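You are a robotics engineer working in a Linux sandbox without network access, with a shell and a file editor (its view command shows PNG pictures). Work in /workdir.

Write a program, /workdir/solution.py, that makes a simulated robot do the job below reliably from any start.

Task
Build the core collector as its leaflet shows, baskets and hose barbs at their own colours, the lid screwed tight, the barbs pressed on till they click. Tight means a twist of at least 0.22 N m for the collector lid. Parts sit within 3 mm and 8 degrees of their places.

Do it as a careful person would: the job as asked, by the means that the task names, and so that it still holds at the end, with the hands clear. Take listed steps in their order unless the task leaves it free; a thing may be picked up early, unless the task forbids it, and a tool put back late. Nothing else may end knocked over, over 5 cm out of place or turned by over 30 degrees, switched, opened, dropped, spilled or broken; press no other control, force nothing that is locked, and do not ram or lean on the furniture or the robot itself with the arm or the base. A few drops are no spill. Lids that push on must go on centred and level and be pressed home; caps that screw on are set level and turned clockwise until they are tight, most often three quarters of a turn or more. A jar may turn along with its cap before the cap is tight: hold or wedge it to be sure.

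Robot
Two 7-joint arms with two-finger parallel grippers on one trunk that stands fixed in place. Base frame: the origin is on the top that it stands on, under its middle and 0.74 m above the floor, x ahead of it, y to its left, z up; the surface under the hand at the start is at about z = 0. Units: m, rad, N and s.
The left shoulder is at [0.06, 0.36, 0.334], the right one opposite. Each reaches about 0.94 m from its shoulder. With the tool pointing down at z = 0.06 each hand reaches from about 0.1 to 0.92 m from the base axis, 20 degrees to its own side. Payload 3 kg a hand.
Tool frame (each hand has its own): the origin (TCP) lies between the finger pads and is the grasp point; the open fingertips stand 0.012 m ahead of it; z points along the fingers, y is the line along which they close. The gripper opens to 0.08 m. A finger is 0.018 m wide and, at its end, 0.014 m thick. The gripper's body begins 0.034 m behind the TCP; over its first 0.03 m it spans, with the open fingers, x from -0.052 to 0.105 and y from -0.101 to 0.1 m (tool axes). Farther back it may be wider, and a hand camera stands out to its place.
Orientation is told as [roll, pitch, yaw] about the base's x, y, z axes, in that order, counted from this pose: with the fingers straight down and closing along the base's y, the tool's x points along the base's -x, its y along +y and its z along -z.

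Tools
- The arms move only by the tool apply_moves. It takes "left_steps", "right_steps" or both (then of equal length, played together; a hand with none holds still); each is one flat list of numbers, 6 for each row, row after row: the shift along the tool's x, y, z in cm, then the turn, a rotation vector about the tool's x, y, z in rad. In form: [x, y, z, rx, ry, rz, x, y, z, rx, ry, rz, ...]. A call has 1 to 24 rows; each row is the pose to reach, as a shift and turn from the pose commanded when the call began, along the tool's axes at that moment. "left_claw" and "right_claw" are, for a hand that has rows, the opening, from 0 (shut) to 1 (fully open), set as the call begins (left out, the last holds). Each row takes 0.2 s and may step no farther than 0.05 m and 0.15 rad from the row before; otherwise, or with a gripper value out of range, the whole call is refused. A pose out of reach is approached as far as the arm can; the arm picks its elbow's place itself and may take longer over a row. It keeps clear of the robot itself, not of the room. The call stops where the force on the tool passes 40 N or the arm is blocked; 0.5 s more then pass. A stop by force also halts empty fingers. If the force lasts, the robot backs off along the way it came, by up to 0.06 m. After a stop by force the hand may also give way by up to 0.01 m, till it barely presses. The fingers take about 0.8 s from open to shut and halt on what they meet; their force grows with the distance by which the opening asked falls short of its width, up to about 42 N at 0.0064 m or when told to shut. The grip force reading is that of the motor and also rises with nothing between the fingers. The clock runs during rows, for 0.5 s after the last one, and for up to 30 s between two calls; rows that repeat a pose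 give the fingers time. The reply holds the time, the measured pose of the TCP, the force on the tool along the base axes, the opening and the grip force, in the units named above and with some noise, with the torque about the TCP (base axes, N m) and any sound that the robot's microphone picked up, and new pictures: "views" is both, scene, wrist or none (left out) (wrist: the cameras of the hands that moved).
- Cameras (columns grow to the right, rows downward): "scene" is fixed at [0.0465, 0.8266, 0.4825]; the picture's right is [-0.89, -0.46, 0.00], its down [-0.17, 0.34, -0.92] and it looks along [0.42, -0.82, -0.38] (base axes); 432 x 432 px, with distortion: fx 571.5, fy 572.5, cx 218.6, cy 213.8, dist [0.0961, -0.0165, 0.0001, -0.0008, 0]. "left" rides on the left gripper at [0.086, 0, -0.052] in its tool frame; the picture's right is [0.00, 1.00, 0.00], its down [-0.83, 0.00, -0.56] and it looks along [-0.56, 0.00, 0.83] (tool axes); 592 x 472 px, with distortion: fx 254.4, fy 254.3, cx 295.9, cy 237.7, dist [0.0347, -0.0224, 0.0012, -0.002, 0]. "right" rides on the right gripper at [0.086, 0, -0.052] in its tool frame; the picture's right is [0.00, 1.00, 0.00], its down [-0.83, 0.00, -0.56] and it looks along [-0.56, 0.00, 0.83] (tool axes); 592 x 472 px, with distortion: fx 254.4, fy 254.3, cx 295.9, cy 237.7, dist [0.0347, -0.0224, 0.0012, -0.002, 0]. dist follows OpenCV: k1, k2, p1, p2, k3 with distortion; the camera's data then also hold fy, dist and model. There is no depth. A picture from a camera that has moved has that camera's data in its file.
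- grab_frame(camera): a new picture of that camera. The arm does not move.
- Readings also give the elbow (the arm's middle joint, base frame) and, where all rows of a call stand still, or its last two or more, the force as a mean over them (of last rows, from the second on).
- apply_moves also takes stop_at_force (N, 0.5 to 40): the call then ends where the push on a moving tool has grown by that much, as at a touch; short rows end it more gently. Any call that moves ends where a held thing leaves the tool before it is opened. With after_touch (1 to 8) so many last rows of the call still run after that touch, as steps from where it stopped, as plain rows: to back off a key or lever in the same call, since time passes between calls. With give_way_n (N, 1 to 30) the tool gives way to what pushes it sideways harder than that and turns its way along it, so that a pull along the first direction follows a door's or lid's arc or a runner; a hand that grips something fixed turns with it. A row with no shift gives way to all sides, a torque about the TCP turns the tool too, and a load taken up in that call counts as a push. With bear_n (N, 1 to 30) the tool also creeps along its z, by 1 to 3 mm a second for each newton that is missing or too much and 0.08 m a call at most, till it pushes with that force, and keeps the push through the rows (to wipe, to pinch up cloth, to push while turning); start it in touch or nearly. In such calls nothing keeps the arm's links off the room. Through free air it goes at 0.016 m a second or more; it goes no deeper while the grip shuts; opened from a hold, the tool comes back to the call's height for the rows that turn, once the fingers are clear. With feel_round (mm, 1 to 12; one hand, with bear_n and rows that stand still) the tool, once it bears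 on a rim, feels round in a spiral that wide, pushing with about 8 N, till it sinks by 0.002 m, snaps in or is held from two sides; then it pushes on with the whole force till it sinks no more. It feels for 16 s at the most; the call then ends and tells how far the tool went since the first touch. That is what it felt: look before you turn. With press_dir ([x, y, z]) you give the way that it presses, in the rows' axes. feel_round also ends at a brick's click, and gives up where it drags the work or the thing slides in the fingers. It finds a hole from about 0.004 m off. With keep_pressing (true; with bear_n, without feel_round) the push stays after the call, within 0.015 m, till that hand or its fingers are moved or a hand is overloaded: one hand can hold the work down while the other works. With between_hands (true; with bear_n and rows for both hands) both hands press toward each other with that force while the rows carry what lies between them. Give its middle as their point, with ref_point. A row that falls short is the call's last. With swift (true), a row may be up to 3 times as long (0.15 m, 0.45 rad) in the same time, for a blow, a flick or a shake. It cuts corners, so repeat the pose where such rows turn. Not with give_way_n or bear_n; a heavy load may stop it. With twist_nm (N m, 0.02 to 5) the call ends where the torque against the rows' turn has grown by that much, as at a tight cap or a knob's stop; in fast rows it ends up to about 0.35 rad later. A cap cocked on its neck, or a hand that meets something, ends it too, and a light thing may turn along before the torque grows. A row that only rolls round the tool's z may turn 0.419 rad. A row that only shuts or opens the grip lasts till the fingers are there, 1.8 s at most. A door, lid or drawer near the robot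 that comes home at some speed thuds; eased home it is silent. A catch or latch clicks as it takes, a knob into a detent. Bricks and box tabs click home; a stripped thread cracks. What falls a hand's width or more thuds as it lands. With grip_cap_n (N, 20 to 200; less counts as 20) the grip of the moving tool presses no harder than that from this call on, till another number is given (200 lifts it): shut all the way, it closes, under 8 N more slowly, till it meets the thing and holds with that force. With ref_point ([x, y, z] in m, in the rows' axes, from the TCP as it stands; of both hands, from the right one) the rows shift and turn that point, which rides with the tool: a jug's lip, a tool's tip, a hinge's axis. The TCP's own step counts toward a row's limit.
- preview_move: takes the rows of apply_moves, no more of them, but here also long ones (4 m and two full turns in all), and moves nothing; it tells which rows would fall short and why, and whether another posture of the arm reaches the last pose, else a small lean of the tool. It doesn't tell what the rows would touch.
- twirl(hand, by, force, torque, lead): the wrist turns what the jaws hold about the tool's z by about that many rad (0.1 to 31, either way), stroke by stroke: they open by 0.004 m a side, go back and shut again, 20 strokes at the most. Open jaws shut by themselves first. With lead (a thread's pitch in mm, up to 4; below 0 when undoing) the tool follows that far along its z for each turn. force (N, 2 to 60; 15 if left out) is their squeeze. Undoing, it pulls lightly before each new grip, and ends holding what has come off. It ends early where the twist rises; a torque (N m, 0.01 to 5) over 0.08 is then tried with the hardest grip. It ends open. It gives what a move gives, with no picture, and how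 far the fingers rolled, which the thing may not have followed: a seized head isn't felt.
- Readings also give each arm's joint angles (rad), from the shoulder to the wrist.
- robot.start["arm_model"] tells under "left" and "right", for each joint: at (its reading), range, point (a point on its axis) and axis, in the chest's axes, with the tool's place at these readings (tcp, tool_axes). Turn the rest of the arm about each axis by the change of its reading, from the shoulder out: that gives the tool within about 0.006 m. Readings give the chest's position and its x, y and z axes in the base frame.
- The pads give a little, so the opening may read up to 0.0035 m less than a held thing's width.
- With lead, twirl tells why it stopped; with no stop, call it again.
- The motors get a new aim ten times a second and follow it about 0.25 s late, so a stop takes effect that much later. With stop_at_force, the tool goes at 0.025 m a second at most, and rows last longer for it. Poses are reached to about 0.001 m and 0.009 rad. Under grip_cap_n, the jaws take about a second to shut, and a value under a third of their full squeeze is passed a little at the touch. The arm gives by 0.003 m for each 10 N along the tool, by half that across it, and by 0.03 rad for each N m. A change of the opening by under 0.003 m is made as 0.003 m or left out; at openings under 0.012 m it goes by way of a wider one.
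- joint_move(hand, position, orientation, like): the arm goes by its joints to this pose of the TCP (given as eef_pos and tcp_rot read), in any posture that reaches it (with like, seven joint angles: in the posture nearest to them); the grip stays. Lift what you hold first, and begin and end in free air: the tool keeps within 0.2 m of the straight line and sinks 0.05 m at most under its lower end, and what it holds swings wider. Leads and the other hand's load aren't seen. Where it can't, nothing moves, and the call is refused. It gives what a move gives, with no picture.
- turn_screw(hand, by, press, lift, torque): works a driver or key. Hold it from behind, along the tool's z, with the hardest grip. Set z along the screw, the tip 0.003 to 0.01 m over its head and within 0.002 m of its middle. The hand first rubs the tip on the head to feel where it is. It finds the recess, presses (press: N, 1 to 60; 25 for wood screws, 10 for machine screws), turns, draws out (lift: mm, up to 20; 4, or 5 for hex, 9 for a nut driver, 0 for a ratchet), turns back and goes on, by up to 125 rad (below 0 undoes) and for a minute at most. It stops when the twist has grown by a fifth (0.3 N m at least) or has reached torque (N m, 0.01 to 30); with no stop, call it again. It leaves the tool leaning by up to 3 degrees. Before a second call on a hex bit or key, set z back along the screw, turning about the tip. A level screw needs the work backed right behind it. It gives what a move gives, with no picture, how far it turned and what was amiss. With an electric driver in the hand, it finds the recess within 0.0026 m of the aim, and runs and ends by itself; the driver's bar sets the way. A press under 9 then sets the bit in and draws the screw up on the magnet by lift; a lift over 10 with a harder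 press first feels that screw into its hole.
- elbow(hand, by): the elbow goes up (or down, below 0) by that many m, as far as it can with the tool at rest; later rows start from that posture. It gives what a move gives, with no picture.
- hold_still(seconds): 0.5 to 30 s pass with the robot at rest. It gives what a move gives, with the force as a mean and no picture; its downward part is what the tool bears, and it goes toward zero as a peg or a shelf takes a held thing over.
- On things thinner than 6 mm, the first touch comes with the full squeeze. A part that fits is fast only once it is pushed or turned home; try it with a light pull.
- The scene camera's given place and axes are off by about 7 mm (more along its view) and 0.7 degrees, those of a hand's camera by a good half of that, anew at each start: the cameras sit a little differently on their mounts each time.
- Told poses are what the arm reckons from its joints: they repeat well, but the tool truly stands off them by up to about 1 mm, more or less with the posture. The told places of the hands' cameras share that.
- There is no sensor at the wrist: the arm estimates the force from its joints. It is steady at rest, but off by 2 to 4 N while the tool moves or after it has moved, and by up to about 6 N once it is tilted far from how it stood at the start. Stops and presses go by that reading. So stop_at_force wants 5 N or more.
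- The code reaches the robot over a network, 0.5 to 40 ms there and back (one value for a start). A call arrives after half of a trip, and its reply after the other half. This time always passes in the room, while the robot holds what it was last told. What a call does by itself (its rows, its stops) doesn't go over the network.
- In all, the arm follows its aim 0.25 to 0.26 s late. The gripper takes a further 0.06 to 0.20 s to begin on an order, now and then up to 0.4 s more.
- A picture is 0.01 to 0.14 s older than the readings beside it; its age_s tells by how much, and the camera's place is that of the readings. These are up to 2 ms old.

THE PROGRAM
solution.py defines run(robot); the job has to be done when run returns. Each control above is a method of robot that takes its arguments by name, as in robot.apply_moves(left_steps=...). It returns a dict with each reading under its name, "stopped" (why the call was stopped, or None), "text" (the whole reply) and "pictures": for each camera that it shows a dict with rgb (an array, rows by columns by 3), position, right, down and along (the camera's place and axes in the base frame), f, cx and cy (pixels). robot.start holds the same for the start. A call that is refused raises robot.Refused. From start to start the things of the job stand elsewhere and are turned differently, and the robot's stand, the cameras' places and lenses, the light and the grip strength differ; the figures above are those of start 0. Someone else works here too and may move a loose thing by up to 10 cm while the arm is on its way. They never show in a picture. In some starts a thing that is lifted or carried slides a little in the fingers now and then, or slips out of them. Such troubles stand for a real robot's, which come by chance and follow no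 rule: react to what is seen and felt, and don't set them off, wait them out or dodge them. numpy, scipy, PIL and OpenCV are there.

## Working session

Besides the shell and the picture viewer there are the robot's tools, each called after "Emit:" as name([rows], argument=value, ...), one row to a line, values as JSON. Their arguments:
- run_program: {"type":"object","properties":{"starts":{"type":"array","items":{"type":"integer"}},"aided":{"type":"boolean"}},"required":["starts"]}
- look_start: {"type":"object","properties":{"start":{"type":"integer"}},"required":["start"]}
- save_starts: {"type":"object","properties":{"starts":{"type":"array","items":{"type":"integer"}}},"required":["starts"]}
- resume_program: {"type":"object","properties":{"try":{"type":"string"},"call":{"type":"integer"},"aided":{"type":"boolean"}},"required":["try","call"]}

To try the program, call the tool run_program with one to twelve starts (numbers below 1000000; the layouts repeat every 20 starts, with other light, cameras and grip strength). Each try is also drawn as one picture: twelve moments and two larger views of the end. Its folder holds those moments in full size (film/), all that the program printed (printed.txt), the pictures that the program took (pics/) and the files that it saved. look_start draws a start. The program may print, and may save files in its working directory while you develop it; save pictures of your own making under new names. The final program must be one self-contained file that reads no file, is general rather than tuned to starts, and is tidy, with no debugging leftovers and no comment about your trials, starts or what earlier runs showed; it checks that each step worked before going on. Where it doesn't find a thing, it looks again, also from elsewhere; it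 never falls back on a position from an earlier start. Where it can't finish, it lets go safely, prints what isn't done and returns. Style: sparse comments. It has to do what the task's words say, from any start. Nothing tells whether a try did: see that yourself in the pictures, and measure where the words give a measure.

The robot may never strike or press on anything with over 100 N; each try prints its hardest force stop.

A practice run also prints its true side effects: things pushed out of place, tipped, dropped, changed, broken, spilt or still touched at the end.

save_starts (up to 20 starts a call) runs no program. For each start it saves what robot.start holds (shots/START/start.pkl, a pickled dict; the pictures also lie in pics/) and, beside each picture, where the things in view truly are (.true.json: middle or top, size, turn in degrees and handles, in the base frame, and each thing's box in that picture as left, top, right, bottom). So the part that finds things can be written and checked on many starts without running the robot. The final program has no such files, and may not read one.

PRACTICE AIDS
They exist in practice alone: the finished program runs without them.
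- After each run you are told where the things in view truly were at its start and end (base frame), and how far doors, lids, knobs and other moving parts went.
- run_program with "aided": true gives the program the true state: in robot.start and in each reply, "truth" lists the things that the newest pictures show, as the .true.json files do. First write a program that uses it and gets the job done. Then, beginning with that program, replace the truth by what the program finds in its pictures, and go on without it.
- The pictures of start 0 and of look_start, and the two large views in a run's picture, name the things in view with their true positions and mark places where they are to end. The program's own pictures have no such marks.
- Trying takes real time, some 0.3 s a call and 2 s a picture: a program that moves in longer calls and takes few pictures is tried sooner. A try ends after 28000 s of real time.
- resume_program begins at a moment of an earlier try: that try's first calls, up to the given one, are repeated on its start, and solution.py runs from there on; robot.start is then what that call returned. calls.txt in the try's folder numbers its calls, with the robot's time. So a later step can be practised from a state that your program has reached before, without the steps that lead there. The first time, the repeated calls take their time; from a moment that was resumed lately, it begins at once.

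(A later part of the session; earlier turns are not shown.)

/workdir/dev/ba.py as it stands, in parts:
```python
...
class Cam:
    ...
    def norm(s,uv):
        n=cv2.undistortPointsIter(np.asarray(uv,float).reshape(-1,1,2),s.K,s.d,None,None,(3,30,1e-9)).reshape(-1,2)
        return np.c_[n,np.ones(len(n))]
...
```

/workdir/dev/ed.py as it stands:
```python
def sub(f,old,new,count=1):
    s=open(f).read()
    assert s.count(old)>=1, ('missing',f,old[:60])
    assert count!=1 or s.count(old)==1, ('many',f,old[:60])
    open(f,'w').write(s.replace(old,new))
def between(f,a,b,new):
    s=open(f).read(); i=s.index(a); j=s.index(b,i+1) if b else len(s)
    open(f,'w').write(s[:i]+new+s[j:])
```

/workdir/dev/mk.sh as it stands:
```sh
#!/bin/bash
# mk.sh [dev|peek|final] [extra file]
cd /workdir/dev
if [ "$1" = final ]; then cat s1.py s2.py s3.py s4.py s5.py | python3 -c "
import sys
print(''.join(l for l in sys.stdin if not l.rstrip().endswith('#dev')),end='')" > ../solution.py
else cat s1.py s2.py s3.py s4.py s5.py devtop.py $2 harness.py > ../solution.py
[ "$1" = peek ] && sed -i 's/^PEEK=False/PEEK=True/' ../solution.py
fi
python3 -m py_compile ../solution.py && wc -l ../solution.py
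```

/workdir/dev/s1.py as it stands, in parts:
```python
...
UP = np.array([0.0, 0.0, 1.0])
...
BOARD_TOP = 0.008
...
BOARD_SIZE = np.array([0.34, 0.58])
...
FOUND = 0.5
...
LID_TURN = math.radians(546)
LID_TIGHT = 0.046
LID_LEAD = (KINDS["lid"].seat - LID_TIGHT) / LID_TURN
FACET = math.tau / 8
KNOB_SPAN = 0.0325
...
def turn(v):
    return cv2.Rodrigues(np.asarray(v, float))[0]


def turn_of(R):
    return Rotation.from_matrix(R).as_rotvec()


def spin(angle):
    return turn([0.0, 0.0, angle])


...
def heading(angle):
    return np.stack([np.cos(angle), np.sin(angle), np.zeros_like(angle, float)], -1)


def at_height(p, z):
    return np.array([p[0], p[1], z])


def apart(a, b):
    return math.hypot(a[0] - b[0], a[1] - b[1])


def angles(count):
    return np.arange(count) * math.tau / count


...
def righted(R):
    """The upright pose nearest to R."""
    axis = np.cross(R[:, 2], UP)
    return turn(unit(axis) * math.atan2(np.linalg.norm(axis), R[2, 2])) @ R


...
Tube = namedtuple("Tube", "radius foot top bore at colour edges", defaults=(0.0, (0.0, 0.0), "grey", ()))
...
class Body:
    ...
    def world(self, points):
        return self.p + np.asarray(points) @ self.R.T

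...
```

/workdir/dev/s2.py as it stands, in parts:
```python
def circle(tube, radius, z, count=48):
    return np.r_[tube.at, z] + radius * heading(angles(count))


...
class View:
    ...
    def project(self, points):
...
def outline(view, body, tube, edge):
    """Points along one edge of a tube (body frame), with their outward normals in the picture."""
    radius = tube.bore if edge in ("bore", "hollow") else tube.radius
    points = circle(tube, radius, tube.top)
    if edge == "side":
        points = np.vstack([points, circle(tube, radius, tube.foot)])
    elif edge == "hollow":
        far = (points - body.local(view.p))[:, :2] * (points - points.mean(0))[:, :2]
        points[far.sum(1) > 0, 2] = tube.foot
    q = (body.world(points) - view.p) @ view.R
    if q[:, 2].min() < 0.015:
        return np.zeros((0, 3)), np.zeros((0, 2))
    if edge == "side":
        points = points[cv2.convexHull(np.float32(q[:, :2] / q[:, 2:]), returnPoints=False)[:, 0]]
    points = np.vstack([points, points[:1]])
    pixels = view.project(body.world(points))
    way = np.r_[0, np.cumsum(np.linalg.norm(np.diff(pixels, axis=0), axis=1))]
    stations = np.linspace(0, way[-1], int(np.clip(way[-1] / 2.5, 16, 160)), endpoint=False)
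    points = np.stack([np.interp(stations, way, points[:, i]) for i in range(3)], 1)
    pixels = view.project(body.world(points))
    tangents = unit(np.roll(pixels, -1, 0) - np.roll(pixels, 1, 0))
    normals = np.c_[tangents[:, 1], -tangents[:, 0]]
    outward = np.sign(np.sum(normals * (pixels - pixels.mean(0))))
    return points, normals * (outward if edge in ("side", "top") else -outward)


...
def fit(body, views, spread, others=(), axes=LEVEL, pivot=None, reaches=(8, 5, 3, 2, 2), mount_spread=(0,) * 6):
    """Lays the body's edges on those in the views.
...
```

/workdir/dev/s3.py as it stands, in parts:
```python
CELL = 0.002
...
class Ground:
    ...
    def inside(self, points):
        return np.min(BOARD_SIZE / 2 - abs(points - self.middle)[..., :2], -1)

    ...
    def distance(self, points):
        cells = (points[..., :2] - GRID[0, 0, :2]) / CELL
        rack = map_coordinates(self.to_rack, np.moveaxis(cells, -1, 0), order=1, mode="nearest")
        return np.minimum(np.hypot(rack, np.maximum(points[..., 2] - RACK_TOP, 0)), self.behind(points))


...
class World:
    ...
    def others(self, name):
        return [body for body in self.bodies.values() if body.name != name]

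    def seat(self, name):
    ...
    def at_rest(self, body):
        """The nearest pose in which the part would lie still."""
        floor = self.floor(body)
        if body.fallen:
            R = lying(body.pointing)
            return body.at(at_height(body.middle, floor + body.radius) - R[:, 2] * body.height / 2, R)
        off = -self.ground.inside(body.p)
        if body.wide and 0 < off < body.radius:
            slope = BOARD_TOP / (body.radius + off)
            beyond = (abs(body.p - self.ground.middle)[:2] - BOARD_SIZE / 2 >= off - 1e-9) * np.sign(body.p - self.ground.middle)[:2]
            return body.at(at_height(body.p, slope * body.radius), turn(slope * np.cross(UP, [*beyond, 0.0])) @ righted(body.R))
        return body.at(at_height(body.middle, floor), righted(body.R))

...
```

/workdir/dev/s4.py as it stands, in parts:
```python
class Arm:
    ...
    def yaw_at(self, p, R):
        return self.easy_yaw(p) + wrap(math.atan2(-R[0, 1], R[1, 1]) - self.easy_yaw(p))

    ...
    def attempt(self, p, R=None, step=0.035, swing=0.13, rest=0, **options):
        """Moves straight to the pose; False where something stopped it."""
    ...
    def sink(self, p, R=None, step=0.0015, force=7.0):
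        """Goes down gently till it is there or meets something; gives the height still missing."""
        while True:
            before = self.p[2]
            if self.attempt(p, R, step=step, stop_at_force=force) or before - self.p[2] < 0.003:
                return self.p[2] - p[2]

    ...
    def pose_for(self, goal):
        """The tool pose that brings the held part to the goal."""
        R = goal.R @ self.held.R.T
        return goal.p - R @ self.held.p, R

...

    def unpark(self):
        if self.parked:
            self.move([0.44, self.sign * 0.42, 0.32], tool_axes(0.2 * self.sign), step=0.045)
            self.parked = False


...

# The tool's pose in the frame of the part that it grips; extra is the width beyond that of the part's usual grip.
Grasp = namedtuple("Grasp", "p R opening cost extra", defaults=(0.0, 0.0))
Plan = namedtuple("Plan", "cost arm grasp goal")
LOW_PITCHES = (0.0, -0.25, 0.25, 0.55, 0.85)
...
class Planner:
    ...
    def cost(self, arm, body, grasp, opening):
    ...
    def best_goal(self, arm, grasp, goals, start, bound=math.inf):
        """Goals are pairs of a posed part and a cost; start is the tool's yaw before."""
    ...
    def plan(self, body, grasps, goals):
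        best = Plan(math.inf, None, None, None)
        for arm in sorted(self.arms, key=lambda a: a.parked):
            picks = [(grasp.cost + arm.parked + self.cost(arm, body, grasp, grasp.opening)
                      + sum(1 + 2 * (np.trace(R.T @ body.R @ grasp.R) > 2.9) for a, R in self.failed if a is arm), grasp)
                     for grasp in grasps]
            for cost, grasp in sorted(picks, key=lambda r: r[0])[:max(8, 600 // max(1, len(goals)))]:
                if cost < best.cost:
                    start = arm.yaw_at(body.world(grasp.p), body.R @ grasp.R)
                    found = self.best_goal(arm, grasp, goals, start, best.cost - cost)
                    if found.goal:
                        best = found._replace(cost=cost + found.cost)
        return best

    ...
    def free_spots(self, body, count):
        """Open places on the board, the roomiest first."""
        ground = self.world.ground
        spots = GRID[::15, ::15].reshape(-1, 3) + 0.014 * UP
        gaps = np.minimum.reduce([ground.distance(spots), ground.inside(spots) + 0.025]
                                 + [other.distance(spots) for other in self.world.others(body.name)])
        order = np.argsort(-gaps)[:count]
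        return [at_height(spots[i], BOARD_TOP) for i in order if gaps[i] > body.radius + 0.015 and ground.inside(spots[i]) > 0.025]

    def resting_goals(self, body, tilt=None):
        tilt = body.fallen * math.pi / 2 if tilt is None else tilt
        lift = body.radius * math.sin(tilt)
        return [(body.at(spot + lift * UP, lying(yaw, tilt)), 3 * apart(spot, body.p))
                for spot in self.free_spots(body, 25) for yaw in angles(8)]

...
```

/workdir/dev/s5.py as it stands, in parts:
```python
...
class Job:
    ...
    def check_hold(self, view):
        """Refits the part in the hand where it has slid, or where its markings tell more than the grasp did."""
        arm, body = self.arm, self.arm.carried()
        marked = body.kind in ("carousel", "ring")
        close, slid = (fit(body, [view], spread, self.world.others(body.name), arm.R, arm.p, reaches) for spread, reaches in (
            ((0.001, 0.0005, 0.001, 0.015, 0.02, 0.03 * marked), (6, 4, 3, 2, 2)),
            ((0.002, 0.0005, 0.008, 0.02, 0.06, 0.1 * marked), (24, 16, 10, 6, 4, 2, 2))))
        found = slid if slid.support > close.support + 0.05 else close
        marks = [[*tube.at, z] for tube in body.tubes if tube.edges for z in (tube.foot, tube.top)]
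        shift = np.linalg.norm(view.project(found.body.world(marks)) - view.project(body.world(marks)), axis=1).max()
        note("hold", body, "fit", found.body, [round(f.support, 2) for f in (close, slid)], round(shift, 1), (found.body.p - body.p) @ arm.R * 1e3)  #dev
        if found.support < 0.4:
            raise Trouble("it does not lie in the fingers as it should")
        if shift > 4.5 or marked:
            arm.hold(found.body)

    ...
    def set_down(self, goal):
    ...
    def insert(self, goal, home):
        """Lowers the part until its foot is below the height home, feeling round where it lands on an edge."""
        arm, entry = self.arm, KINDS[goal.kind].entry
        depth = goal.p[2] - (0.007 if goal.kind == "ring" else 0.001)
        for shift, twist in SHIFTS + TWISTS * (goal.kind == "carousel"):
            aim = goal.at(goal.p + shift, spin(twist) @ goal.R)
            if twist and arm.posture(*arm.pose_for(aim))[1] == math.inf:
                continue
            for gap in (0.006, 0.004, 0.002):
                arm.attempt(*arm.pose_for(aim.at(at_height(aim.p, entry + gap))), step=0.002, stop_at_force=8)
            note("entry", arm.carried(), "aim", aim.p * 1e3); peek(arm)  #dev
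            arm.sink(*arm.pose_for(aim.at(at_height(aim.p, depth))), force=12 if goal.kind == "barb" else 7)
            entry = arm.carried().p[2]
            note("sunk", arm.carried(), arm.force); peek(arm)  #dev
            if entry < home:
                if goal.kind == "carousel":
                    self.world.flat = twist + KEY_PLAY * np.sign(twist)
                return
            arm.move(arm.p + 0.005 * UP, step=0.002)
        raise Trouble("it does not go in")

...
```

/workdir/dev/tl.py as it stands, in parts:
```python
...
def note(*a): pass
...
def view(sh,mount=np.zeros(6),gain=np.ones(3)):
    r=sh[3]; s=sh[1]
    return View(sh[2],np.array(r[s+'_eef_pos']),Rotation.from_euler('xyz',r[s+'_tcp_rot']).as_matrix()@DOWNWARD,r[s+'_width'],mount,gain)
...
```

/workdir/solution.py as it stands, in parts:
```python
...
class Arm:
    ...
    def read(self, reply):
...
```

```bash
cd /workdir; grep -E "^(52[0-9]|53[0-9]|540) " runs/030_start136/log.txt | sed 's/ q\[.*//' | cut -c1-200; sed -n '524,528p' runs/030_start136/calls.txt | cut -c1-160; cat dev/e14.py
```

```text
520 t724.2 apply_moves right rows1 {'views': 'wrist'} p[0.2697, -0.0, 0.1423] r[0.0, 0.003, 1.941] F[-0.2, 1.9, -0.2] M[-0.08, -0.22, 0.15] w0.048 g0.1
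520 picture 116 right near lid
521 t725.0 apply_moves right rows1 {} p[0.2696, 0.0004, 0.1422] r[0.002, -0.005, 1.949] F[0.7, 2.2, -0.1] M[-0.09, -0.13, 0.06] w0.048 g0.0
522 t727.4 apply_moves right rows9 {'stop_at_force': 8} p[0.2706, 0.0001, 0.1055] r[0.001, 0.003, 1.941] F[0.2, 0.6, 1.1] M[-0.14, -0.05, 0.11] w0.048 g0.1
523 t729.0 apply_moves right rows5 {'stop_at_force': 7.0} p[0.2699, -0.0001, 0.097] r[-0.007, 0.003, 1.941] F[1.3, 0.9, -0.5] M[0.16, -0.11, 0.09] w0.048 g0.1
524 t730.1 apply_moves right rows2 {'right_claw': 0.55} p[0.2699, -0.0001, 0.097] r[-0.007, 0.003, 1.941] F[1.2, 0.8, -0.5] M[0.16, -0.11, 0.09] w0.0439 g0.0
525 t730.8 apply_moves right rows1 {} p[0.2701, -0.0002, 0.097] r[0.002, -0.006, 1.941] F[1.2, 1.1, 0.3] M[0.21, -0.07, 0.15] w0.0439 g0.0
526 t731.5 apply_moves right rows1 {} p[0.2699, 0.0001, 0.097] r[0.0, 0.004, 1.941] F[0.8, 1.5, -0.4] M[0.15, -0.11, 0.2] w0.0439 g0.1
527 t732.8 apply_moves right rows2 {'grip_cap_n': 28, 'right_claw': 0.0} p[0.2697, 0.0, 0.0969] r[0.002, 0.004, 1.941] F[0.8, 1.1, 0.1] M[0.06, -0.14, 0.22] w0.0312 g27.0
528 t733.8 apply_moves right rows24 {'twist_nm': 0.3} p[0.2697, 0.0001, 0.0969] r[0.002, 0.003, 1.924] F[1.7, 1.2, -0.1] M[0.12, -0.04, -0.2] w0.0312 g27.3
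529 picture 117 right peek
530 t734.9 apply_moves right rows2 {'right_claw': 0.55} p[0.2698, 0.0001, 0.0969] r[0.002, 0.003, 1.932] F[1.9, 0.7, -0.4] M[0.22, -0.09, 0.13] w0.0442 g0.1
531 t735.6 apply_moves right rows1 {} p[0.2697, 0.0001, 0.0969] r[0.002, 0.003, 1.932] F[1.9, 0.7, -0.4] M[0.22, -0.09, 0.14] w0.0442 g0.1
532 t736.3 apply_moves right rows1 {} p[0.2697, 0.0001, 0.0968] r[0.002, 0.004, 1.923] F[2.0, 0.6, -0.7] M[0.24, -0.12, 0.1] w0.0442 g0.1
533 t737.8 apply_moves right rows2 {'grip_cap_n': 28, 'right_claw': 0.0} p[0.2699, -0.0003, 0.0968] r[-0.002, -0.005, 1.923] F[-0.2, 0.7, -0.5] M[-0.01, -0.3, -0.09] w0.0312 g27.1
534 t738.7 apply_moves right rows24 {'twist_nm': 0.3} p[0.2699, -0.0003, 0.0968] r[-0.002, -0.005, 1.916] F[1.3, 0.6, -0.6] M[0.32, -0.44, -0.26] w0.0312 g27.2
535 picture 118 right peek
536 t739.9 apply_moves right rows2 {'grip_cap_n': 200, 'right_claw': 0.55} p[0.2698, -0.0003, 0.0967] r[-0.002, -0.005, 1.92] F[1.6, 0.6, -0.8] M[0.1, -0.14, 0.03] w0.0442 g0.1
537 t741.6 apply_moves right rows6 {} p[0.27, -0.0004, 0.132] r[-0.002, -0.005, 1.92] F[-0.6, -0.2, 1.2] M[-0.08, -0.1, -0.08] w0.0442 g0.1
538 t742.7 apply_moves right rows2 {'grip_cap_n': 200, 'right_claw': 0.6275} p[0.27, -0.0004, 0.132] r[-0.002, -0.005, 1.92] F[-0.5, -0.3, 1.1] M[-0.07, -0.1, -0.08] w0.0502 g0.0
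539 t743.8 apply_moves right rows3 {} p[0.2703, -0.0004, 0.1494] r[-0.002, -0.007, 1.92] F[-0.1, 0.7, -0.6] M[0.17, -0.18, -0.08] w0.0502 g0.1
540 t745.5 apply_moves right rows6 {} p[0.2692, -0.0002, 0.2508] r[-0.002, -0.007, 1.92] F[0.7, 0.2, -0.1] M[0.16, 0.05, -0.1] w0.0502 g0.0
524 730.1 s apply_moves
525 730.8 s apply_moves
526 731.5 s apply_moves
527 732.8 s apply_moves
528 733.8 s apply_moves
def run(robot):
    arm=Arm(robot,'right'); robot.start['right_joint angles']=[0.223, -0.262, 0.138, 2.33, 0.04, 1.07, 0.339]
    arm.park(); note(arm.twisted); arm.unpark(); arm.move([0.336,0.31,0.13],tool_axes(2.95-math.tau)); arm.move([0.3076,0.314,0.13])
```

```bash
cd /workdir/dev; cat > e16.py <<'E'


def run(robot):
    def step(a, **k):
        return robot.apply_moves(right_steps=[0, 0, 0, 0, 0, a] * 3, **k)
    def sweep(label, a, n):
        out = []
        for i in range(n):
            r = step(a)
            s = f"{r['right_tcp_rot'][2]:.3f}:{r['right_moment'][2]:+.2f}"
            if i % 4 == 3:
                robot.grab_frame(camera="right")
                s += f"(L{TAP.T['collector lid']['yaw']:.0f} C{TAP.T['collector cup']['yaw']:.0f})"
            out.append(s)
        note(label, " ".join(out))
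    sweep("open cw", 0.01, 6); sweep("open ccw", -0.01, 6)
    step(0.0, right_claw=0.0); step(0.0)
    sweep("shut ccw", -0.008, 20)
    sweep("shut cw", 0.008, 44)
    step(0.0, right_claw=0.55)
E
./mk.sh peek e16.py
```

```text
1612 ../solution.py
```

Emit:
resume_program(try="030_start136", call=536, aided=true)

```text
start 136: the program ran to its end; ended at 829 s after 97 calls; force stops 0; side effects: none; picture: runs/031_start136/film.png
truly, at the start (base frame, m): sieve disc middle [0.248, 0.258, 0.019], turned -7.0 degrees; basket carousel middle [0.437, 0.208, 0.02], turned 25.0 degrees; red core basket middle [0.39, -0.02, 0.031], turned -90.0 degrees; orange core basket middle [0.327, 0.102, 0.031], turned -74.0 degrees; yellow core basket middle [0.39, -0.1, 0.031], turned -90.0 degrees; green core basket middle [0.39, 0.06, 0.031], turned -90.0 degrees; blue core basket middle [0.39, -0.06, 0.031], turned -90.0 degrees; purple core basket middle [0.39, 0.02, 0.031], turned -90.0 degrees; collector lid middle [0.425, -0.205, 0.035], turned -90.0 degrees; vacuum hose barb middle [0.438, 0.057, 0.017], turned -110.0 degrees; probe hose barb middle [0.45, -0.03, 0.025], turned -90.0 degrees; grey sorting bin middle [0.6, -0.395, 0.028], turned -90.0 degrees; yellow sorting bin middle [0.6, 0.395, 0.028], turned -90.0 degrees; core collector leaflet middle [0.62, 0.0, 0.133], turned -90.0 degrees; teal sorting bin middle [0.6, -0.55, 0.028], turned -90.0 degrees; blue sorting bin middle [0.6, 0.55, 0.028], turned -90.0 degrees
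truly, at the end (base frame, m): sieve disc middle [0.27, -0.001, 0.031], turned -9.0 degrees; basket carousel middle [0.269, -0.001, 0.054], turned -91.0 degrees; red core basket middle [0.268, -0.036, 0.047], turned -92.0 degrees; orange core basket middle [0.3, -0.019, 0.047], turned -76.0 degrees; yellow core basket middle [0.301, 0.017, 0.047], turned -122.0 degrees; green core basket middle [0.27, 0.036, 0.047], turned -93.0 degrees; blue core basket middle [0.239, 0.018, 0.047], turned -92.0 degrees; purple core basket middle [0.238, -0.018, 0.047], turned -137.0 degrees; seal ring middle [0.27, -0.002, 0.042], turned 111.0 degrees; collector lid middle [0.27, -0.001, 0.073], turned -97.0 degrees; vacuum hose barb middle [0.264, -0.046, 0.099], turned 53.0 degrees; probe hose barb middle [0.276, 0.045, 0.099], turned -96.0 degrees; collector cup middle [0.27, -0.001, 0.038], turned -92.0 degrees; core collector board middle [0.345, 0.0, 0.009], turned -90.0 degrees; core collector leaflet middle [0.62, 0.0, 0.133], turned -90.0 degrees; blue sorting bin middle [0.6, 0.55, 0.028], turned -90.0 degrees
```

```bash
cd /workdir; grep "   # " runs/031_start136/log.txt
```

```text
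   # open cw 1.911:+0.07 1.903:+0.11 1.894:+0.14 1.885:+0.11(L-93 C-90) 1.869:+0.10 1.862:+0.10
   # open ccw 1.871:+0.06 1.880:+0.10 1.888:+0.12 1.902:+0.12(L-93 C-90) 1.911:+0.12 1.920:+0.12
   # shut ccw 1.920:-0.10 1.922:-0.23 1.929:-0.51 1.932:-0.39(L-92 C-90) 1.943:-0.36 1.958:-0.34 1.969:-0.08 1.983:+0.12(L-89 C-90) 1.990:-0.07 1.999:-0.06 2.007:+0.28 2.016:+0.16(L-87 C-90) 2.024:+0.08 2.033:+0.15 2.042:+0.12 2.051:+0.12(L-85 C-90) 2.060:+0.10 2.061:+0.15 2.068:+0.10 2.077:+0.10(L-84 C-90)
   # shut cw 2.077:+0.11 2.070:+0.12 2.061:+0.02 2.053:+0.04(L-85 C-90) 2.044:+0.18 2.033:+0.10 2.024:+0.17 2.018:+0.22(L-87 C-90) 2.009:+0.08 2.000:+0.14 1.993:-0.02 1.986:+0.40(L-89 C-90) 1.981:+0.07 1.976:+0.46 1.971:+0.16 1.963:+0.40(L-90 C-90) 1.956:+0.52 1.951:+0.49 1.946:+0.35 1.932:+0.52(L-92 C-90) 1.930:+0.73 1.921:+0.65 1.913:+0.62 1.911:+0.73(L-93 C-90) 1.902:+0.66 1.897:+0.68 1.893:+0.96 1.883:+0.94(L-94 C-90) 1.873:+1.01 1.862:+0.66 1.857:+0.75 1.845:+0.96(L-95 C-91) 1.843:+0.77 1.831:+0.73 1.822:+0.38 1.817:+0.74(L-95 C-91) 1.810:+0.97 1.800:+1.03 1.798:+0.89 1.786:+0.52(L-96 C-92) 1.782:+0.76 1.773:+1.05 1.758:+0.80 1.751:+0.41(L-97 C-92)
```

```bash
cd /workdir/dev; grep -c heard ../runs/031_start136/log.txt; for s in 134 135 139; do echo == $s; L=../runs/030_start$s/log.txt; n=$(grep -n -m1 "stops so far" $L | cut -d: -f1); sed -n "$((n-7)),$((n+3))p" $L | sed 's/ q\[.*//; s/[a-z]* joints allow[^|]*|\?//' | grep -v '^ *> *$' | cut -c1-200; done; ./mk.sh final; python3 -m pyflakes ../solution.py 2>&1 | head; python3 - <<'E'
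import ast,re,collections
src=open('/workdir/solution.py').read(); t=ast.parse(src)
defs=[n.name for n in ast.walk(t) if isinstance(n,(ast.FunctionDef,ast.ClassDef))]+[x.id for n in t.body if isinstance(n,ast.Assign) for x in ast.walk(n.targets[0]) if isinstance(x,ast.Name)]
print('unused',[d for d in defs if len(re.findall(r'\b'+d+r'\b',src))<2])
for f in ast.walk(t):
    if isinstance(f,ast.FunctionDef):
        st={n.id for n in ast.walk(f) if isinstance(n,ast.Name) and isinstance(n.ctx,ast.Store)}|{a.arg for a in f.args.args}
        ld={n.id for n in ast.walk(f) if isinstance(n,ast.Name) and isinstance(n.ctx,ast.Load)}
        u=st-ld-{'_','self'}
        if u: print(f.name,u)
at=collections.Counter((n.attr,type(n.ctx).__name__) for n in ast.walk(t) if isinstance(n,ast.Attribute))
print('attrs',[a for a,c in at if c=='Store' and (a,'Load') not in at])
print('long',[(i+1,len(l)) for i,l in enumerate(src.split('\n')) if len(l)>120])
print(re.findall(r'note\(|tag\(|peek\(|open\(|truth',src))
E
```

```text
0
== 134
310 t427.5 apply_moves left rows2 {'stop_at_force': 8} p[0.3015, 0.0533, 0.0727] r[-0.007, -0.002, -0.572] F[-1.1, -1.9, 1.6] M[0.2, -0.12, -0.01] w0.0044 g40.4
   # entry ring(270.5,-0.5,56.8 t0 |e 0.5,-0.5,-0.2 T0) aim [270.5,-0.3,55.0]
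311 picture 78 left peek
   # peek ring(270.5,-0.5,56.8 t0 |e 0.5,-0.5,-0.2 T0)
312 t429.1 apply_moves left rows6 {'stop_at_force': 7} p[0.3024, 0.0534, 0.0668] r[-0.005, 0.003, -0.576] F[-1.1, -1.8, 1.0] M[0.07, -0.05, -0.13] w0.0044 g40.0
      >  stops so far: 1, the hardest at 40 N | stopped in row 6 (left hand): the force on the tool passed its limit at 40 N (the readings are from after the stop); the commanded pose is now the measu
313 t430.1 apply_moves left rows2 {'stop_at_force': 7} p[0.3026, 0.0534, 0.0665] r[-0.005, 0.003, -0.576] F[-1.7, -1.5, 2.7] M[0.11, -0.1, -0.15] w0.0044 g40.1
      >  stops so far: 1, the hardest at 40 N | stopped in row 2 (left hand): the force on the tool changed by as much as was asked; the commanded pose now lies on the row's line, as far along as the 
   # sunk ring(271.4,-0.2,50.5 t0 |e 0.4,-0.2,-0.5 T0) [-1.7,-1.5,2.7]
== 135
328 t448.5 apply_moves left rows1 {'stop_at_force': 8} p[0.3006, 0.0531, 0.0728] r[0.002, 0.002, -0.571] F[0.4, 1.2, 0.5] M[-0.07, 0.03, 0.01] w0.0046 g38.0
   # entry ring(270.3,-0.6,56.1 t0 |e 0.4,-0.6,-0.9 T0) aim [270.3,-0.1,55.0]
329 picture 82 left peek
   # peek ring(270.3,-0.6,56.1 t0 |e 0.4,-0.6,-0.9 T0)
330 t450.3 apply_moves left rows6 {'stop_at_force': 7} p[0.3003, 0.0539, 0.0663] r[0.009, -0.003, -0.571] F[2.3, -0.9, 0.4] M[0.24, 0.25, -0.03] w0.0046 g37.2
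      >  stops so far: 1, the hardest at 40 N | stopped in row 6 (left hand): the force on the tool passed its limit at 40 N (the readings are from after the stop); the commanded pose is now the measu
331 t451.3 apply_moves left rows2 {'stop_at_force': 7} p[0.3001, 0.0538, 0.0663] r[0.007, -0.003, -0.571] F[1.9, -1.0, 1.1] M[0.16, 0.23, -0.06] w0.0046 g37.9
      >  stops so far: 1, the hardest at 40 N | stopped in row 2 (left hand): the force on the tool changed by as much as was asked; the commanded pose now lies on the row's line, as far along as the 
   # sunk ring(270.0,0.1,49.3 t0 |e -0.1,0.1,-0.7 T0) [1.9,-1.0,1.1]
== 139
357 t461.3 apply_moves left rows2 {'stop_at_force': 8} p[0.3002, 0.0532, 0.0727] r[-0.002, -0.005, -0.573] F[-1.3, 1.2, 0.9] M[-0.28, -0.13, 0.02] w0.0047 g38.0
   # entry ring(269.8,-0.7,55.9 t0 |e -0.2,-0.7,-0.1 T0) aim [270.0,-0.6,55.0]
358 picture 90 left peek
   # peek ring(269.8,-0.7,55.9 t0 |e -0.2,-0.7,-0.1 T0)
359 t463.2 apply_moves left rows6 {'stop_at_force': 7} p[0.3005, 0.054, 0.0662] r[-0.009, 0.0, -0.573] F[-1.2, 0.7, 0.7] M[-0.18, -0.08, -0.11] w0.0047 g38.3
      >  stops so far: 1, the hardest at 40 N | stopped in row 6 (left hand): the force on the tool passed its limit at 40 N (the readings are from after the stop); the commanded pose is now the measu
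360 t464.2 apply_moves left rows2 {'stop_at_force': 7} p[0.3007, 0.0533, 0.0662] r[-0.009, 0.0, -0.573] F[-1.5, 0.9, 1.6] M[-0.24, -0.08, -0.11] w0.0047 g38.1
      >  stops so far: 1, the hardest at 40 N | stopped in row 2 (left hand): the force on the tool changed by as much as was asked; the commanded pose now lies on the row's line, as far along as the 
   # sunk ring(270.2,-0.6,49.8 t0 |e 0.2,-0.6,-0.2 T0) [-1.5,0.9,1.6]
1495 ../solution.py
python3.13: No module named pyflakes
unused ['run', '__getitem__']
attrs []
long [(140, 122), (374, 127), (425, 122), (432, 130), (461, 125), (519, 124), (613, 133), (614, 128), (639, 127), (724, 126), (811, 128), (873, 130), (885, 124), (888, 130), (889, 127), (891, 125), (984, 121), (1013, 122), (1022, 131), (1047, 132), (1079, 128), (1180, 122), (1216, 126), (1348, 129), (1401, 126), (1439, 122)]
[]
```

```bash
cd /workdir/dev; for f in s1.py s2.py s3.py s4.py s5.py; do awk -v f=$f 'length($0)>120 && $0 !~ /#dev$/ {print f":"NR": "$0}' $f; done
```

```text
s1.py:140:         return ([Tube(0.0645, 0.0, 0.0346, colour="clear"), Tube(0.0165, 0.0346, 0.0535, colour="white", edges=("side",))]
s2.py:157:             shift = offsets[k + 2] + np.clip(0.25 * (before - after) / np.minimum(before - 2 * best + after, -1e-6), -0.5, 0.5)
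s3.py:4: GRID = np.stack(np.meshgrid(np.arange(0.03, 0.65, CELL), np.arange(-0.62, 0.62, CELL), [0.0], indexing="ij"), -1)[:, :, 0]
s3.py:11:     return cv2.remap(image, view.maps[z], None, cv2.INTER_LINEAR), cv2.remap(view.open, view.maps[z], None, cv2.INTER_NEAREST) > 0
s3.py:40:         share = cv2.blur(np.float32(dark), tuple(np.int32(BOARD_SIZE[::-1] / CELL).tolist()), borderType=cv2.BORDER_CONSTANT)
s3.py:98:     hulls = [view.project(body.world(np.vstack([circle(t, t.radius, z, 12) for z in (t.foot, t.top)]))) for t in body.tubes]
s3.py:192:             beyond = (abs(body.p - self.ground.middle)[:2] - BOARD_SIZE / 2 >= off - 1e-9) * np.sign(body.p - self.ground.middle)[:2]
s3.py:193:             return body.at(at_height(body.p, slope * body.radius), turn(slope * np.cross(UP, [*beyond, 0.0])) @ righted(body.R))
s3.py:218:         gaps = [self.ground.distance(skin), abs(self.ground.inside(skin))] + [b.distance(skin) for b in self.others(body.name)]
s3.py:307:         good = bool(found.support > FOUND and np.linalg.norm(off) < 0.0028 and found.body.tilt < (0.05 if seat.wide else 0.1))
s4.py:84:         return [(self.p + (p - self.p) * t, spin(twist * t) @ self.R @ turn(lean * t)) for t in np.arange(1, count + 1) / count]
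s4.py:146:                 self.read(self.robot.joint_move(hand=self.side, position=self.p.tolist(), orientation=[0.0, 0.0, 0.9 * self.sign],
s4.py:158:     sections = [(z, 0.0, 0.0145) for z in (0.012, 0.005, -0.002, -0.009)] + [(-0.019, 0.008, 0.022), (-0.029, 0.012, 0.028)]
s4.py:161:     for (x0, x1), half, z in (((-0.025, 0.025), 0.101, -0.034), ((-0.033, 0.033), 0.103, -0.055), ((-0.034, 0.034), 0.103, -0.08),
s4.py:162:                               ((0.065, 0.107), 0.02, -0.040), ((0.035, 0.107), 0.02, -0.065), ((-0.052, -0.035), 0.03, -0.05)):
s4.py:164:     return np.vstack([points] + [r * heading(angles(16)) + z * UP for r, z in ((0.09, -0.11), (0.09, -0.15), (0.06, -0.21))])
s4.py:257:                       + sum(1 + 2 * (np.trace(R.T @ body.R @ grasp.R) > 2.9) for a, R in self.failed if a is arm), grasp)
s4.py:286:         return [(seat.at(seat.p + lift * UP, spin(yaw)), 800 * (lift - lifts[0])) for lift in lifts for yaw in angles(24)]
s4.py:295:         return [at_height(spots[i], BOARD_TOP) for i in order if gaps[i] > body.radius + 0.015 and ground.inside(spots[i]) > 0.025]
s5.py:5: SHIFTS = [(np.zeros(3), 0.0)] + [(r * heading(a + k * math.pi / 6), 0.0) for k, r in enumerate((0.0012, 0.0022)) for a in angles(6)]
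s5.py:37:         for swing, past, z, pitch in ((0.0, 0.0, 0.15, 0.5), (-1.2, 0.02, 0.14, 0), (0.3, 0.02, 0.14, 0), (1.8, 0.02, 0.14, 0)):
s5.py:142:             if apart(world[name].middle, body.middle) < 0.006 and np.linalg.norm(turn_of(world[name].R @ body.R.T)) < 0.2:
s5.py:178:         close, slid = (fit(body, [view], spread, self.world.others(body.name), arm.R, arm.p, reaches) for spread, reaches in (
s5.py:318:             free = arm.attempt(arm.p - LID_LEAD * stroke * UP, spin(-stroke) @ arm.R, swing=0.03 if firm else 0.13, twist_nm=0.3)
s5.py:376:         for other in [b.name for b in world.others(name) if b.kind == world[name].kind == "basket" and b.name in world.built]:
s5.py:414:                 goal = self.planner.best_goal(arm, grasp, self.planner.resting_goals(body), arm.yaw_at(arm.p, arm.R)).goal
```

```bash
cd /workdir/dev; mkdir -p bak3; cp s?.py bak3/; python3 - <<'E'
from ed import *
sub('s1.py','''        return ([Tube(0.0645, 0.0, 0.0346, colour="clear"), Tube(0.0165, 0.0346, 0.0535, colour="white", edges=("side",))]
''','''        return ([Tube(0.0645, 0.0, 0.0346, colour="clear"),
                 Tube(0.0165, 0.0346, 0.0535, colour="white", edges=("side",))]
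''')
sub('s2.py','''            shift = offsets[k + 2] + np.clip(0.25 * (before - after) / np.minimum(before - 2 * best + after, -1e-6), -0.5, 0.5)
''','''            bend = np.minimum(before - 2 * best + after, -1e-6)
            shift = offsets[k + 2] + np.clip(0.25 * (before - after) / bend, -0.5, 0.5)
''')
sub('s3.py','''GRID = np.stack(np.meshgrid(np.arange(0.03, 0.65, CELL), np.arange(-0.62, 0.62, CELL), [0.0], indexing="ij"), -1)[:, :, 0]
''','''GRID = np.dstack(np.meshgrid(np.arange(0.03, 0.65, CELL), np.arange(-0.62, 0.62, CELL), [0.0], indexing="ij"))
''')
sub('s3.py','''    return cv2.remap(image, view.maps[z], None, cv2.INTER_LINEAR), cv2.remap(view.open, view.maps[z], None, cv2.INTER_NEAREST) > 0
''','''    seen = cv2.remap(view.open, view.maps[z], None, cv2.INTER_NEAREST) > 0
    return cv2.remap(image, view.maps[z], None, cv2.INTER_LINEAR), seen
''')
sub('s3.py','''        share = cv2.blur(np.float32(dark), tuple(np.int32(BOARD_SIZE[::-1] / CELL).tolist()), borderType=cv2.BORDER_CONSTANT)
''','''        window = tuple(np.int32(BOARD_SIZE[::-1] / CELL).tolist())
        share = cv2.blur(np.float32(dark), window, borderType=cv2.BORDER_CONSTANT)
''')
sub('s3.py','''    hulls = [view.project(body.world(np.vstack([circle(t, t.radius, z, 12) for z in (t.foot, t.top)]))) for t in body.tubes]
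''','''    hulls = [view.project(body.world(np.vstack([circle(t, t.radius, z, 12) for z in (t.foot, t.top)])))
             for t in body.tubes]
''')
between('s3.py','''            slope = BOARD_TOP / (body.radius + off)''','''        return body.at(at_height(body.middle, floor), righted''','''            slope, offset = BOARD_TOP / (body.radius + off), (body.p - self.ground.middle)[:2]
            beyond = (abs(offset) - BOARD_SIZE / 2 >= off - 1e-9) * np.sign(offset)
            lean = turn(slope * np.cross(UP, [*beyond, 0.0]))
            return body.at(at_height(body.p, slope * body.radius), lean @ righted(body.R))
''')
sub('s3.py','''        gaps = [self.ground.distance(skin), abs(self.ground.inside(skin))] + [b.distance(skin) for b in self.others(body.name)]
''','''        gaps = [self.ground.distance(skin), abs(self.ground.inside(skin))]
        gaps += [other.distance(skin) for other in self.others(body.name)]
''')
sub('s3.py','''        good = bool(found.support > FOUND and np.linalg.norm(off) < 0.0028 and found.body.tilt < (0.05 if seat.wide else 0.1))
''','''        level = found.body.tilt < (0.05 if seat.wide else 0.1)
        good = bool(found.support > FOUND and np.linalg.norm(off) < 0.0028 and level)
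''')
sub('s4.py','''        return [(self.p + (p - self.p) * t, spin(twist * t) @ self.R @ turn(lean * t)) for t in np.arange(1, count + 1) / count]
''','''        shares = np.arange(1, count + 1) / count
        return [(self.p + (p - self.p) * t, spin(twist * t) @ self.R @ turn(lean * t)) for t in shares]
''')
between('s4.py','''                self.read(self.robot.joint_move(''','''
    def unpark''','''                self.read(self.robot.joint_move(
                    hand=self.side, position=self.p.tolist(), orientation=[0.0, 0.0, 0.9 * self.sign],
                    like=self.robot.start[self.side + "_joint angles"]))
''')
between('s4.py','''    sections = [(z, 0.0, 0.0145)''','''

# The tool's pose in the frame''','''    sections = [(z, 0.0, 0.0145) for z in (0.012, 0.005, -0.002, -0.009)]
    sections += [(-0.019, 0.008, 0.022), (-0.029, 0.012, 0.028)]
    points = [(x, side * (opening / 2 + y), z) for z, near, far in sections for y in np.linspace(near, far, 4)
              for x in np.linspace(-0.009, 0.009, 4) for side in (-1, 1)]
    slabs = ((-0.025, 0.025, 0.101, -0.034), (-0.033, 0.033, 0.103, -0.055), (-0.034, 0.034, 0.103, -0.08),
             (0.065, 0.107, 0.02, -0.040), (0.035, 0.107, 0.02, -0.065), (-0.052, -0.035, 0.03, -0.05))
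    for x0, x1, half, z in slabs:
        points += itertools.product(np.linspace(x0, x1, 5), np.linspace(-half, half, 2 + int(half / 0.006)), [z])
    wrist = [r * heading(angles(16)) + z * UP for r, z in ((0.09, -0.11), (0.09, -0.15), (0.06, -0.21))]
    return np.vstack([points, *wrist])
''')
sub('s4.py','''            picks = [(grasp.cost + arm.parked + self.cost(arm, body, grasp, grasp.opening)
                      + sum(1 + 2 * (np.trace(R.T @ body.R @ grasp.R) > 2.9) for a, R in self.failed if a is arm), grasp)
                     for grasp in grasps]
''','''            failed = [R for other, R in self.failed if other is arm]
            picks = [(grasp.cost + arm.parked + self.cost(arm, body, grasp, grasp.opening)
                      + sum(1 + 2 * (np.trace(R.T @ body.R @ grasp.R) > 2.9) for R in failed), grasp)
                     for grasp in grasps]
''')
sub('s4.py','''        return [(seat.at(seat.p + lift * UP, spin(yaw)), 800 * (lift - lifts[0])) for lift in lifts for yaw in angles(24)]
''','''        return [(seat.at(seat.p + lift * UP, spin(yaw)), 800 * (lift - lifts[0]))
                for lift in lifts for yaw in angles(24)]
''')
sub('s4.py','''        order = np.argsort(-gaps)[:count]
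        return [at_height(spots[i], BOARD_TOP) for i in order if gaps[i] > body.radius + 0.015 and ground.inside(spots[i]) > 0.025]
''','''        return [at_height(spots[i], BOARD_TOP) for i in np.argsort(-gaps)[:count]
                if gaps[i] > body.radius + 0.015 and ground.inside(spots[i]) > 0.025]
''')
sub('s5.py','''SHIFTS = [(np.zeros(3), 0.0)] + [(r * heading(a + k * math.pi / 6), 0.0) for k, r in enumerate((0.0012, 0.0022)) for a in angles(6)]
''','''SHIFTS = [(np.zeros(3), 0.0)] + [(r * heading(a + k * math.pi / 6), 0.0)
                                 for k, r in enumerate((0.0012, 0.0022)) for a in angles(6)]
''')
sub('s5.py','''        for swing, past, z, pitch in ((0.0, 0.0, 0.15, 0.5), (-1.2, 0.02, 0.14, 0), (0.3, 0.02, 0.14, 0), (1.8, 0.02, 0.14, 0)):
''','''        for swing, past, z, pitch in [(0.0, 0.0, 0.15, 0.5)] + [(a, 0.02, 0.14, 0.0) for a in (-1.2, 0.3, 1.8)]:
''')
sub('s5.py','''            if apart(world[name].middle, body.middle) < 0.006 and np.linalg.norm(turn_of(world[name].R @ body.R.T)) < 0.2:
''','''            seen = world[name]
            if apart(seen.middle, body.middle) < 0.006 and np.linalg.norm(turn_of(seen.R @ body.R.T)) < 0.2:
''')
between('s5.py','''        marked = body.kind in ("carousel", "ring")''','''        found = slid if''','''        marked, others = body.kind in ("carousel", "ring"), self.world.others(body.name)
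        close, slid = (fit(body, [view], spread, others, arm.R, arm.p, reaches) for spread, reaches in (
            ((0.001, 0.0005, 0.001, 0.015, 0.02, 0.03 * marked), (6, 4, 3, 2, 2)),
            ((0.002, 0.0005, 0.008, 0.02, 0.06, 0.1 * marked), (24, 16, 10, 6, 4, 2, 2))))
''')
sub('s5.py','''            free = arm.attempt(arm.p - LID_LEAD * stroke * UP, spin(-stroke) @ arm.R, swing=0.03 if firm else 0.13, twist_nm=0.3)
''','''            free = arm.attempt(arm.p - LID_LEAD * stroke * UP, spin(-stroke) @ arm.R,
                               swing=0.03 if firm else 0.13, twist_nm=LID_TWIST)
''')
sub('s1.py','''LID_TIGHT = 0.046
''','''LID_TIGHT = 0.046
LID_TWIST = 0.3
''')
sub('s5.py','''        for other in [b.name for b in world.others(name) if b.kind == world[name].kind == "basket" and b.name in world.built]:
''','''        for other in [built for built in world.built if world[built].kind == world[name].kind == "basket"]:
''')
sub('s5.py','''                goal = self.planner.best_goal(arm, grasp, self.planner.resting_goals(body), arm.yaw_at(arm.p, arm.R)).goal
                self.set_down(goal or self.hints[0])
''','''                plan = self.planner.best_goal(arm, grasp, self.planner.resting_goals(body), arm.yaw_at(arm.p, arm.R))
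                self.set_down(plan.goal or self.hints[0])
''')
sub('s5.py','''            arm.sink(*arm.pose_for(aim.at(at_height(aim.p, depth))), force=12 if goal.kind == "barb" else 7)
''','''            arm.sink(*arm.pose_for(aim.at(at_height(aim.p, depth))),
                     step=0.0006 if goal.kind == "ring" else 0.0015, force=12 if goal.kind == "barb" else 7)
''')
E
./mk.sh final; awk 'length($0)>120' ../solution.py; python3 - <<'E'
import numpy as np,importlib.util
def ld(files):
    g={}; exec(''.join(open(f).read() for f in files),g); return g
a=ld([f'/workdir/dev/bak3/s{i}.py' for i in range(1,6)]); b=ld([f'/workdir/dev/s{i}.py' for i in range(1,6)])
print(np.array_equal(a['GRID'],b['GRID']),np.array_equal(a['hand_points'](0.03),b['hand_points'](0.03)))
E
grep -n -E '#' ../solution.py; sed -n '/def inspect/,/def finish/p' ../solution.py
```

```text
1515 ../solution.py
True True
26:# Middle hue, half width (degrees) and least saturation.
29:# Carousel holes in the leaflet's order, in degrees from the flat of its hub.
38:BLEED = 0.4  # pixels by which a colour may seem to spread past its edge
41:# Heights of a part's foot where it is home and where it first meets the collector; how far over its foot it is
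42:# gripped; its width in the grip; the openings to take it and to let it go.
58:KEY_PLAY = 0.15  # from where the carousel just drops over the flat of the pin to the middle of its play
117:# A tube along the part's z. Its edges to look for: "side" outline, "top" outer circle, "bore" inner circle.
573:        self.flat = 0.0  # the way that the flat of the cup's pin faces
881:            # With the upper arm rolled over, the elbow can't swing clear of the other arm.
908:# The tool's pose in the frame of the part that it grips; extra is the width beyond that of the part's usual grip.
1062:# Shifts to try where a part does not go in at once, and turns to find the flat of the pin for the carousel.
1158:            # A leaning hand that swings round may meet an arm's base; then it turns with the fingers down.
    def inspect(self, name):
        """Checks that the part sits where it belongs, and that the baskets beside it still do."""
        world = self.world
        views = self.two_looks(at_height(world.seat(name).p, max(0.125, world[name].p[2] + world[name].height + 0.03)))
        world.follow({"basket": "carousel", "barb": "lid"}.get(world[name].kind, "cup"), views)
        for other in [built for built in world.built if world[built].kind == world[name].kind == "basket"]:
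            if world.sits(other, views) is False:
                world.built.remove(other)
        if not world.sits(name, views):
            raise Trouble("it does not sit right")
        world.built.append(name)

    def finish(self, name):
```

```bash
cd /workdir/dev; grep -n '"top"' s?.py; python3 - <<'E'
from ed import *
sub('s1.py','''"side" outline, "top" outer circle, "bore" inner circle.''','''"side" outline, "bore" inner rim, "hollow" clear opening.''')
sub('s2.py','''(outward if edge in ("side", "top") else -outward)''','''(outward if edge == "side" else -outward)''')
E
./mk.sh final; awk 'length($0)>120' ../solution.py; md5sum ../solution.py; cp ../solution.py final_a.py
```

```text
s1.py:117:# A tube along the part's z. Its edges to look for: "side" outline, "top" outer circle, "bore" inner circle.
s2.py:113:    return points, normals * (outward if edge in ("side", "top") else -outward)
1515 ../solution.py
61336a52b365a66a84123a7ce442f24a  ../solution.py
```

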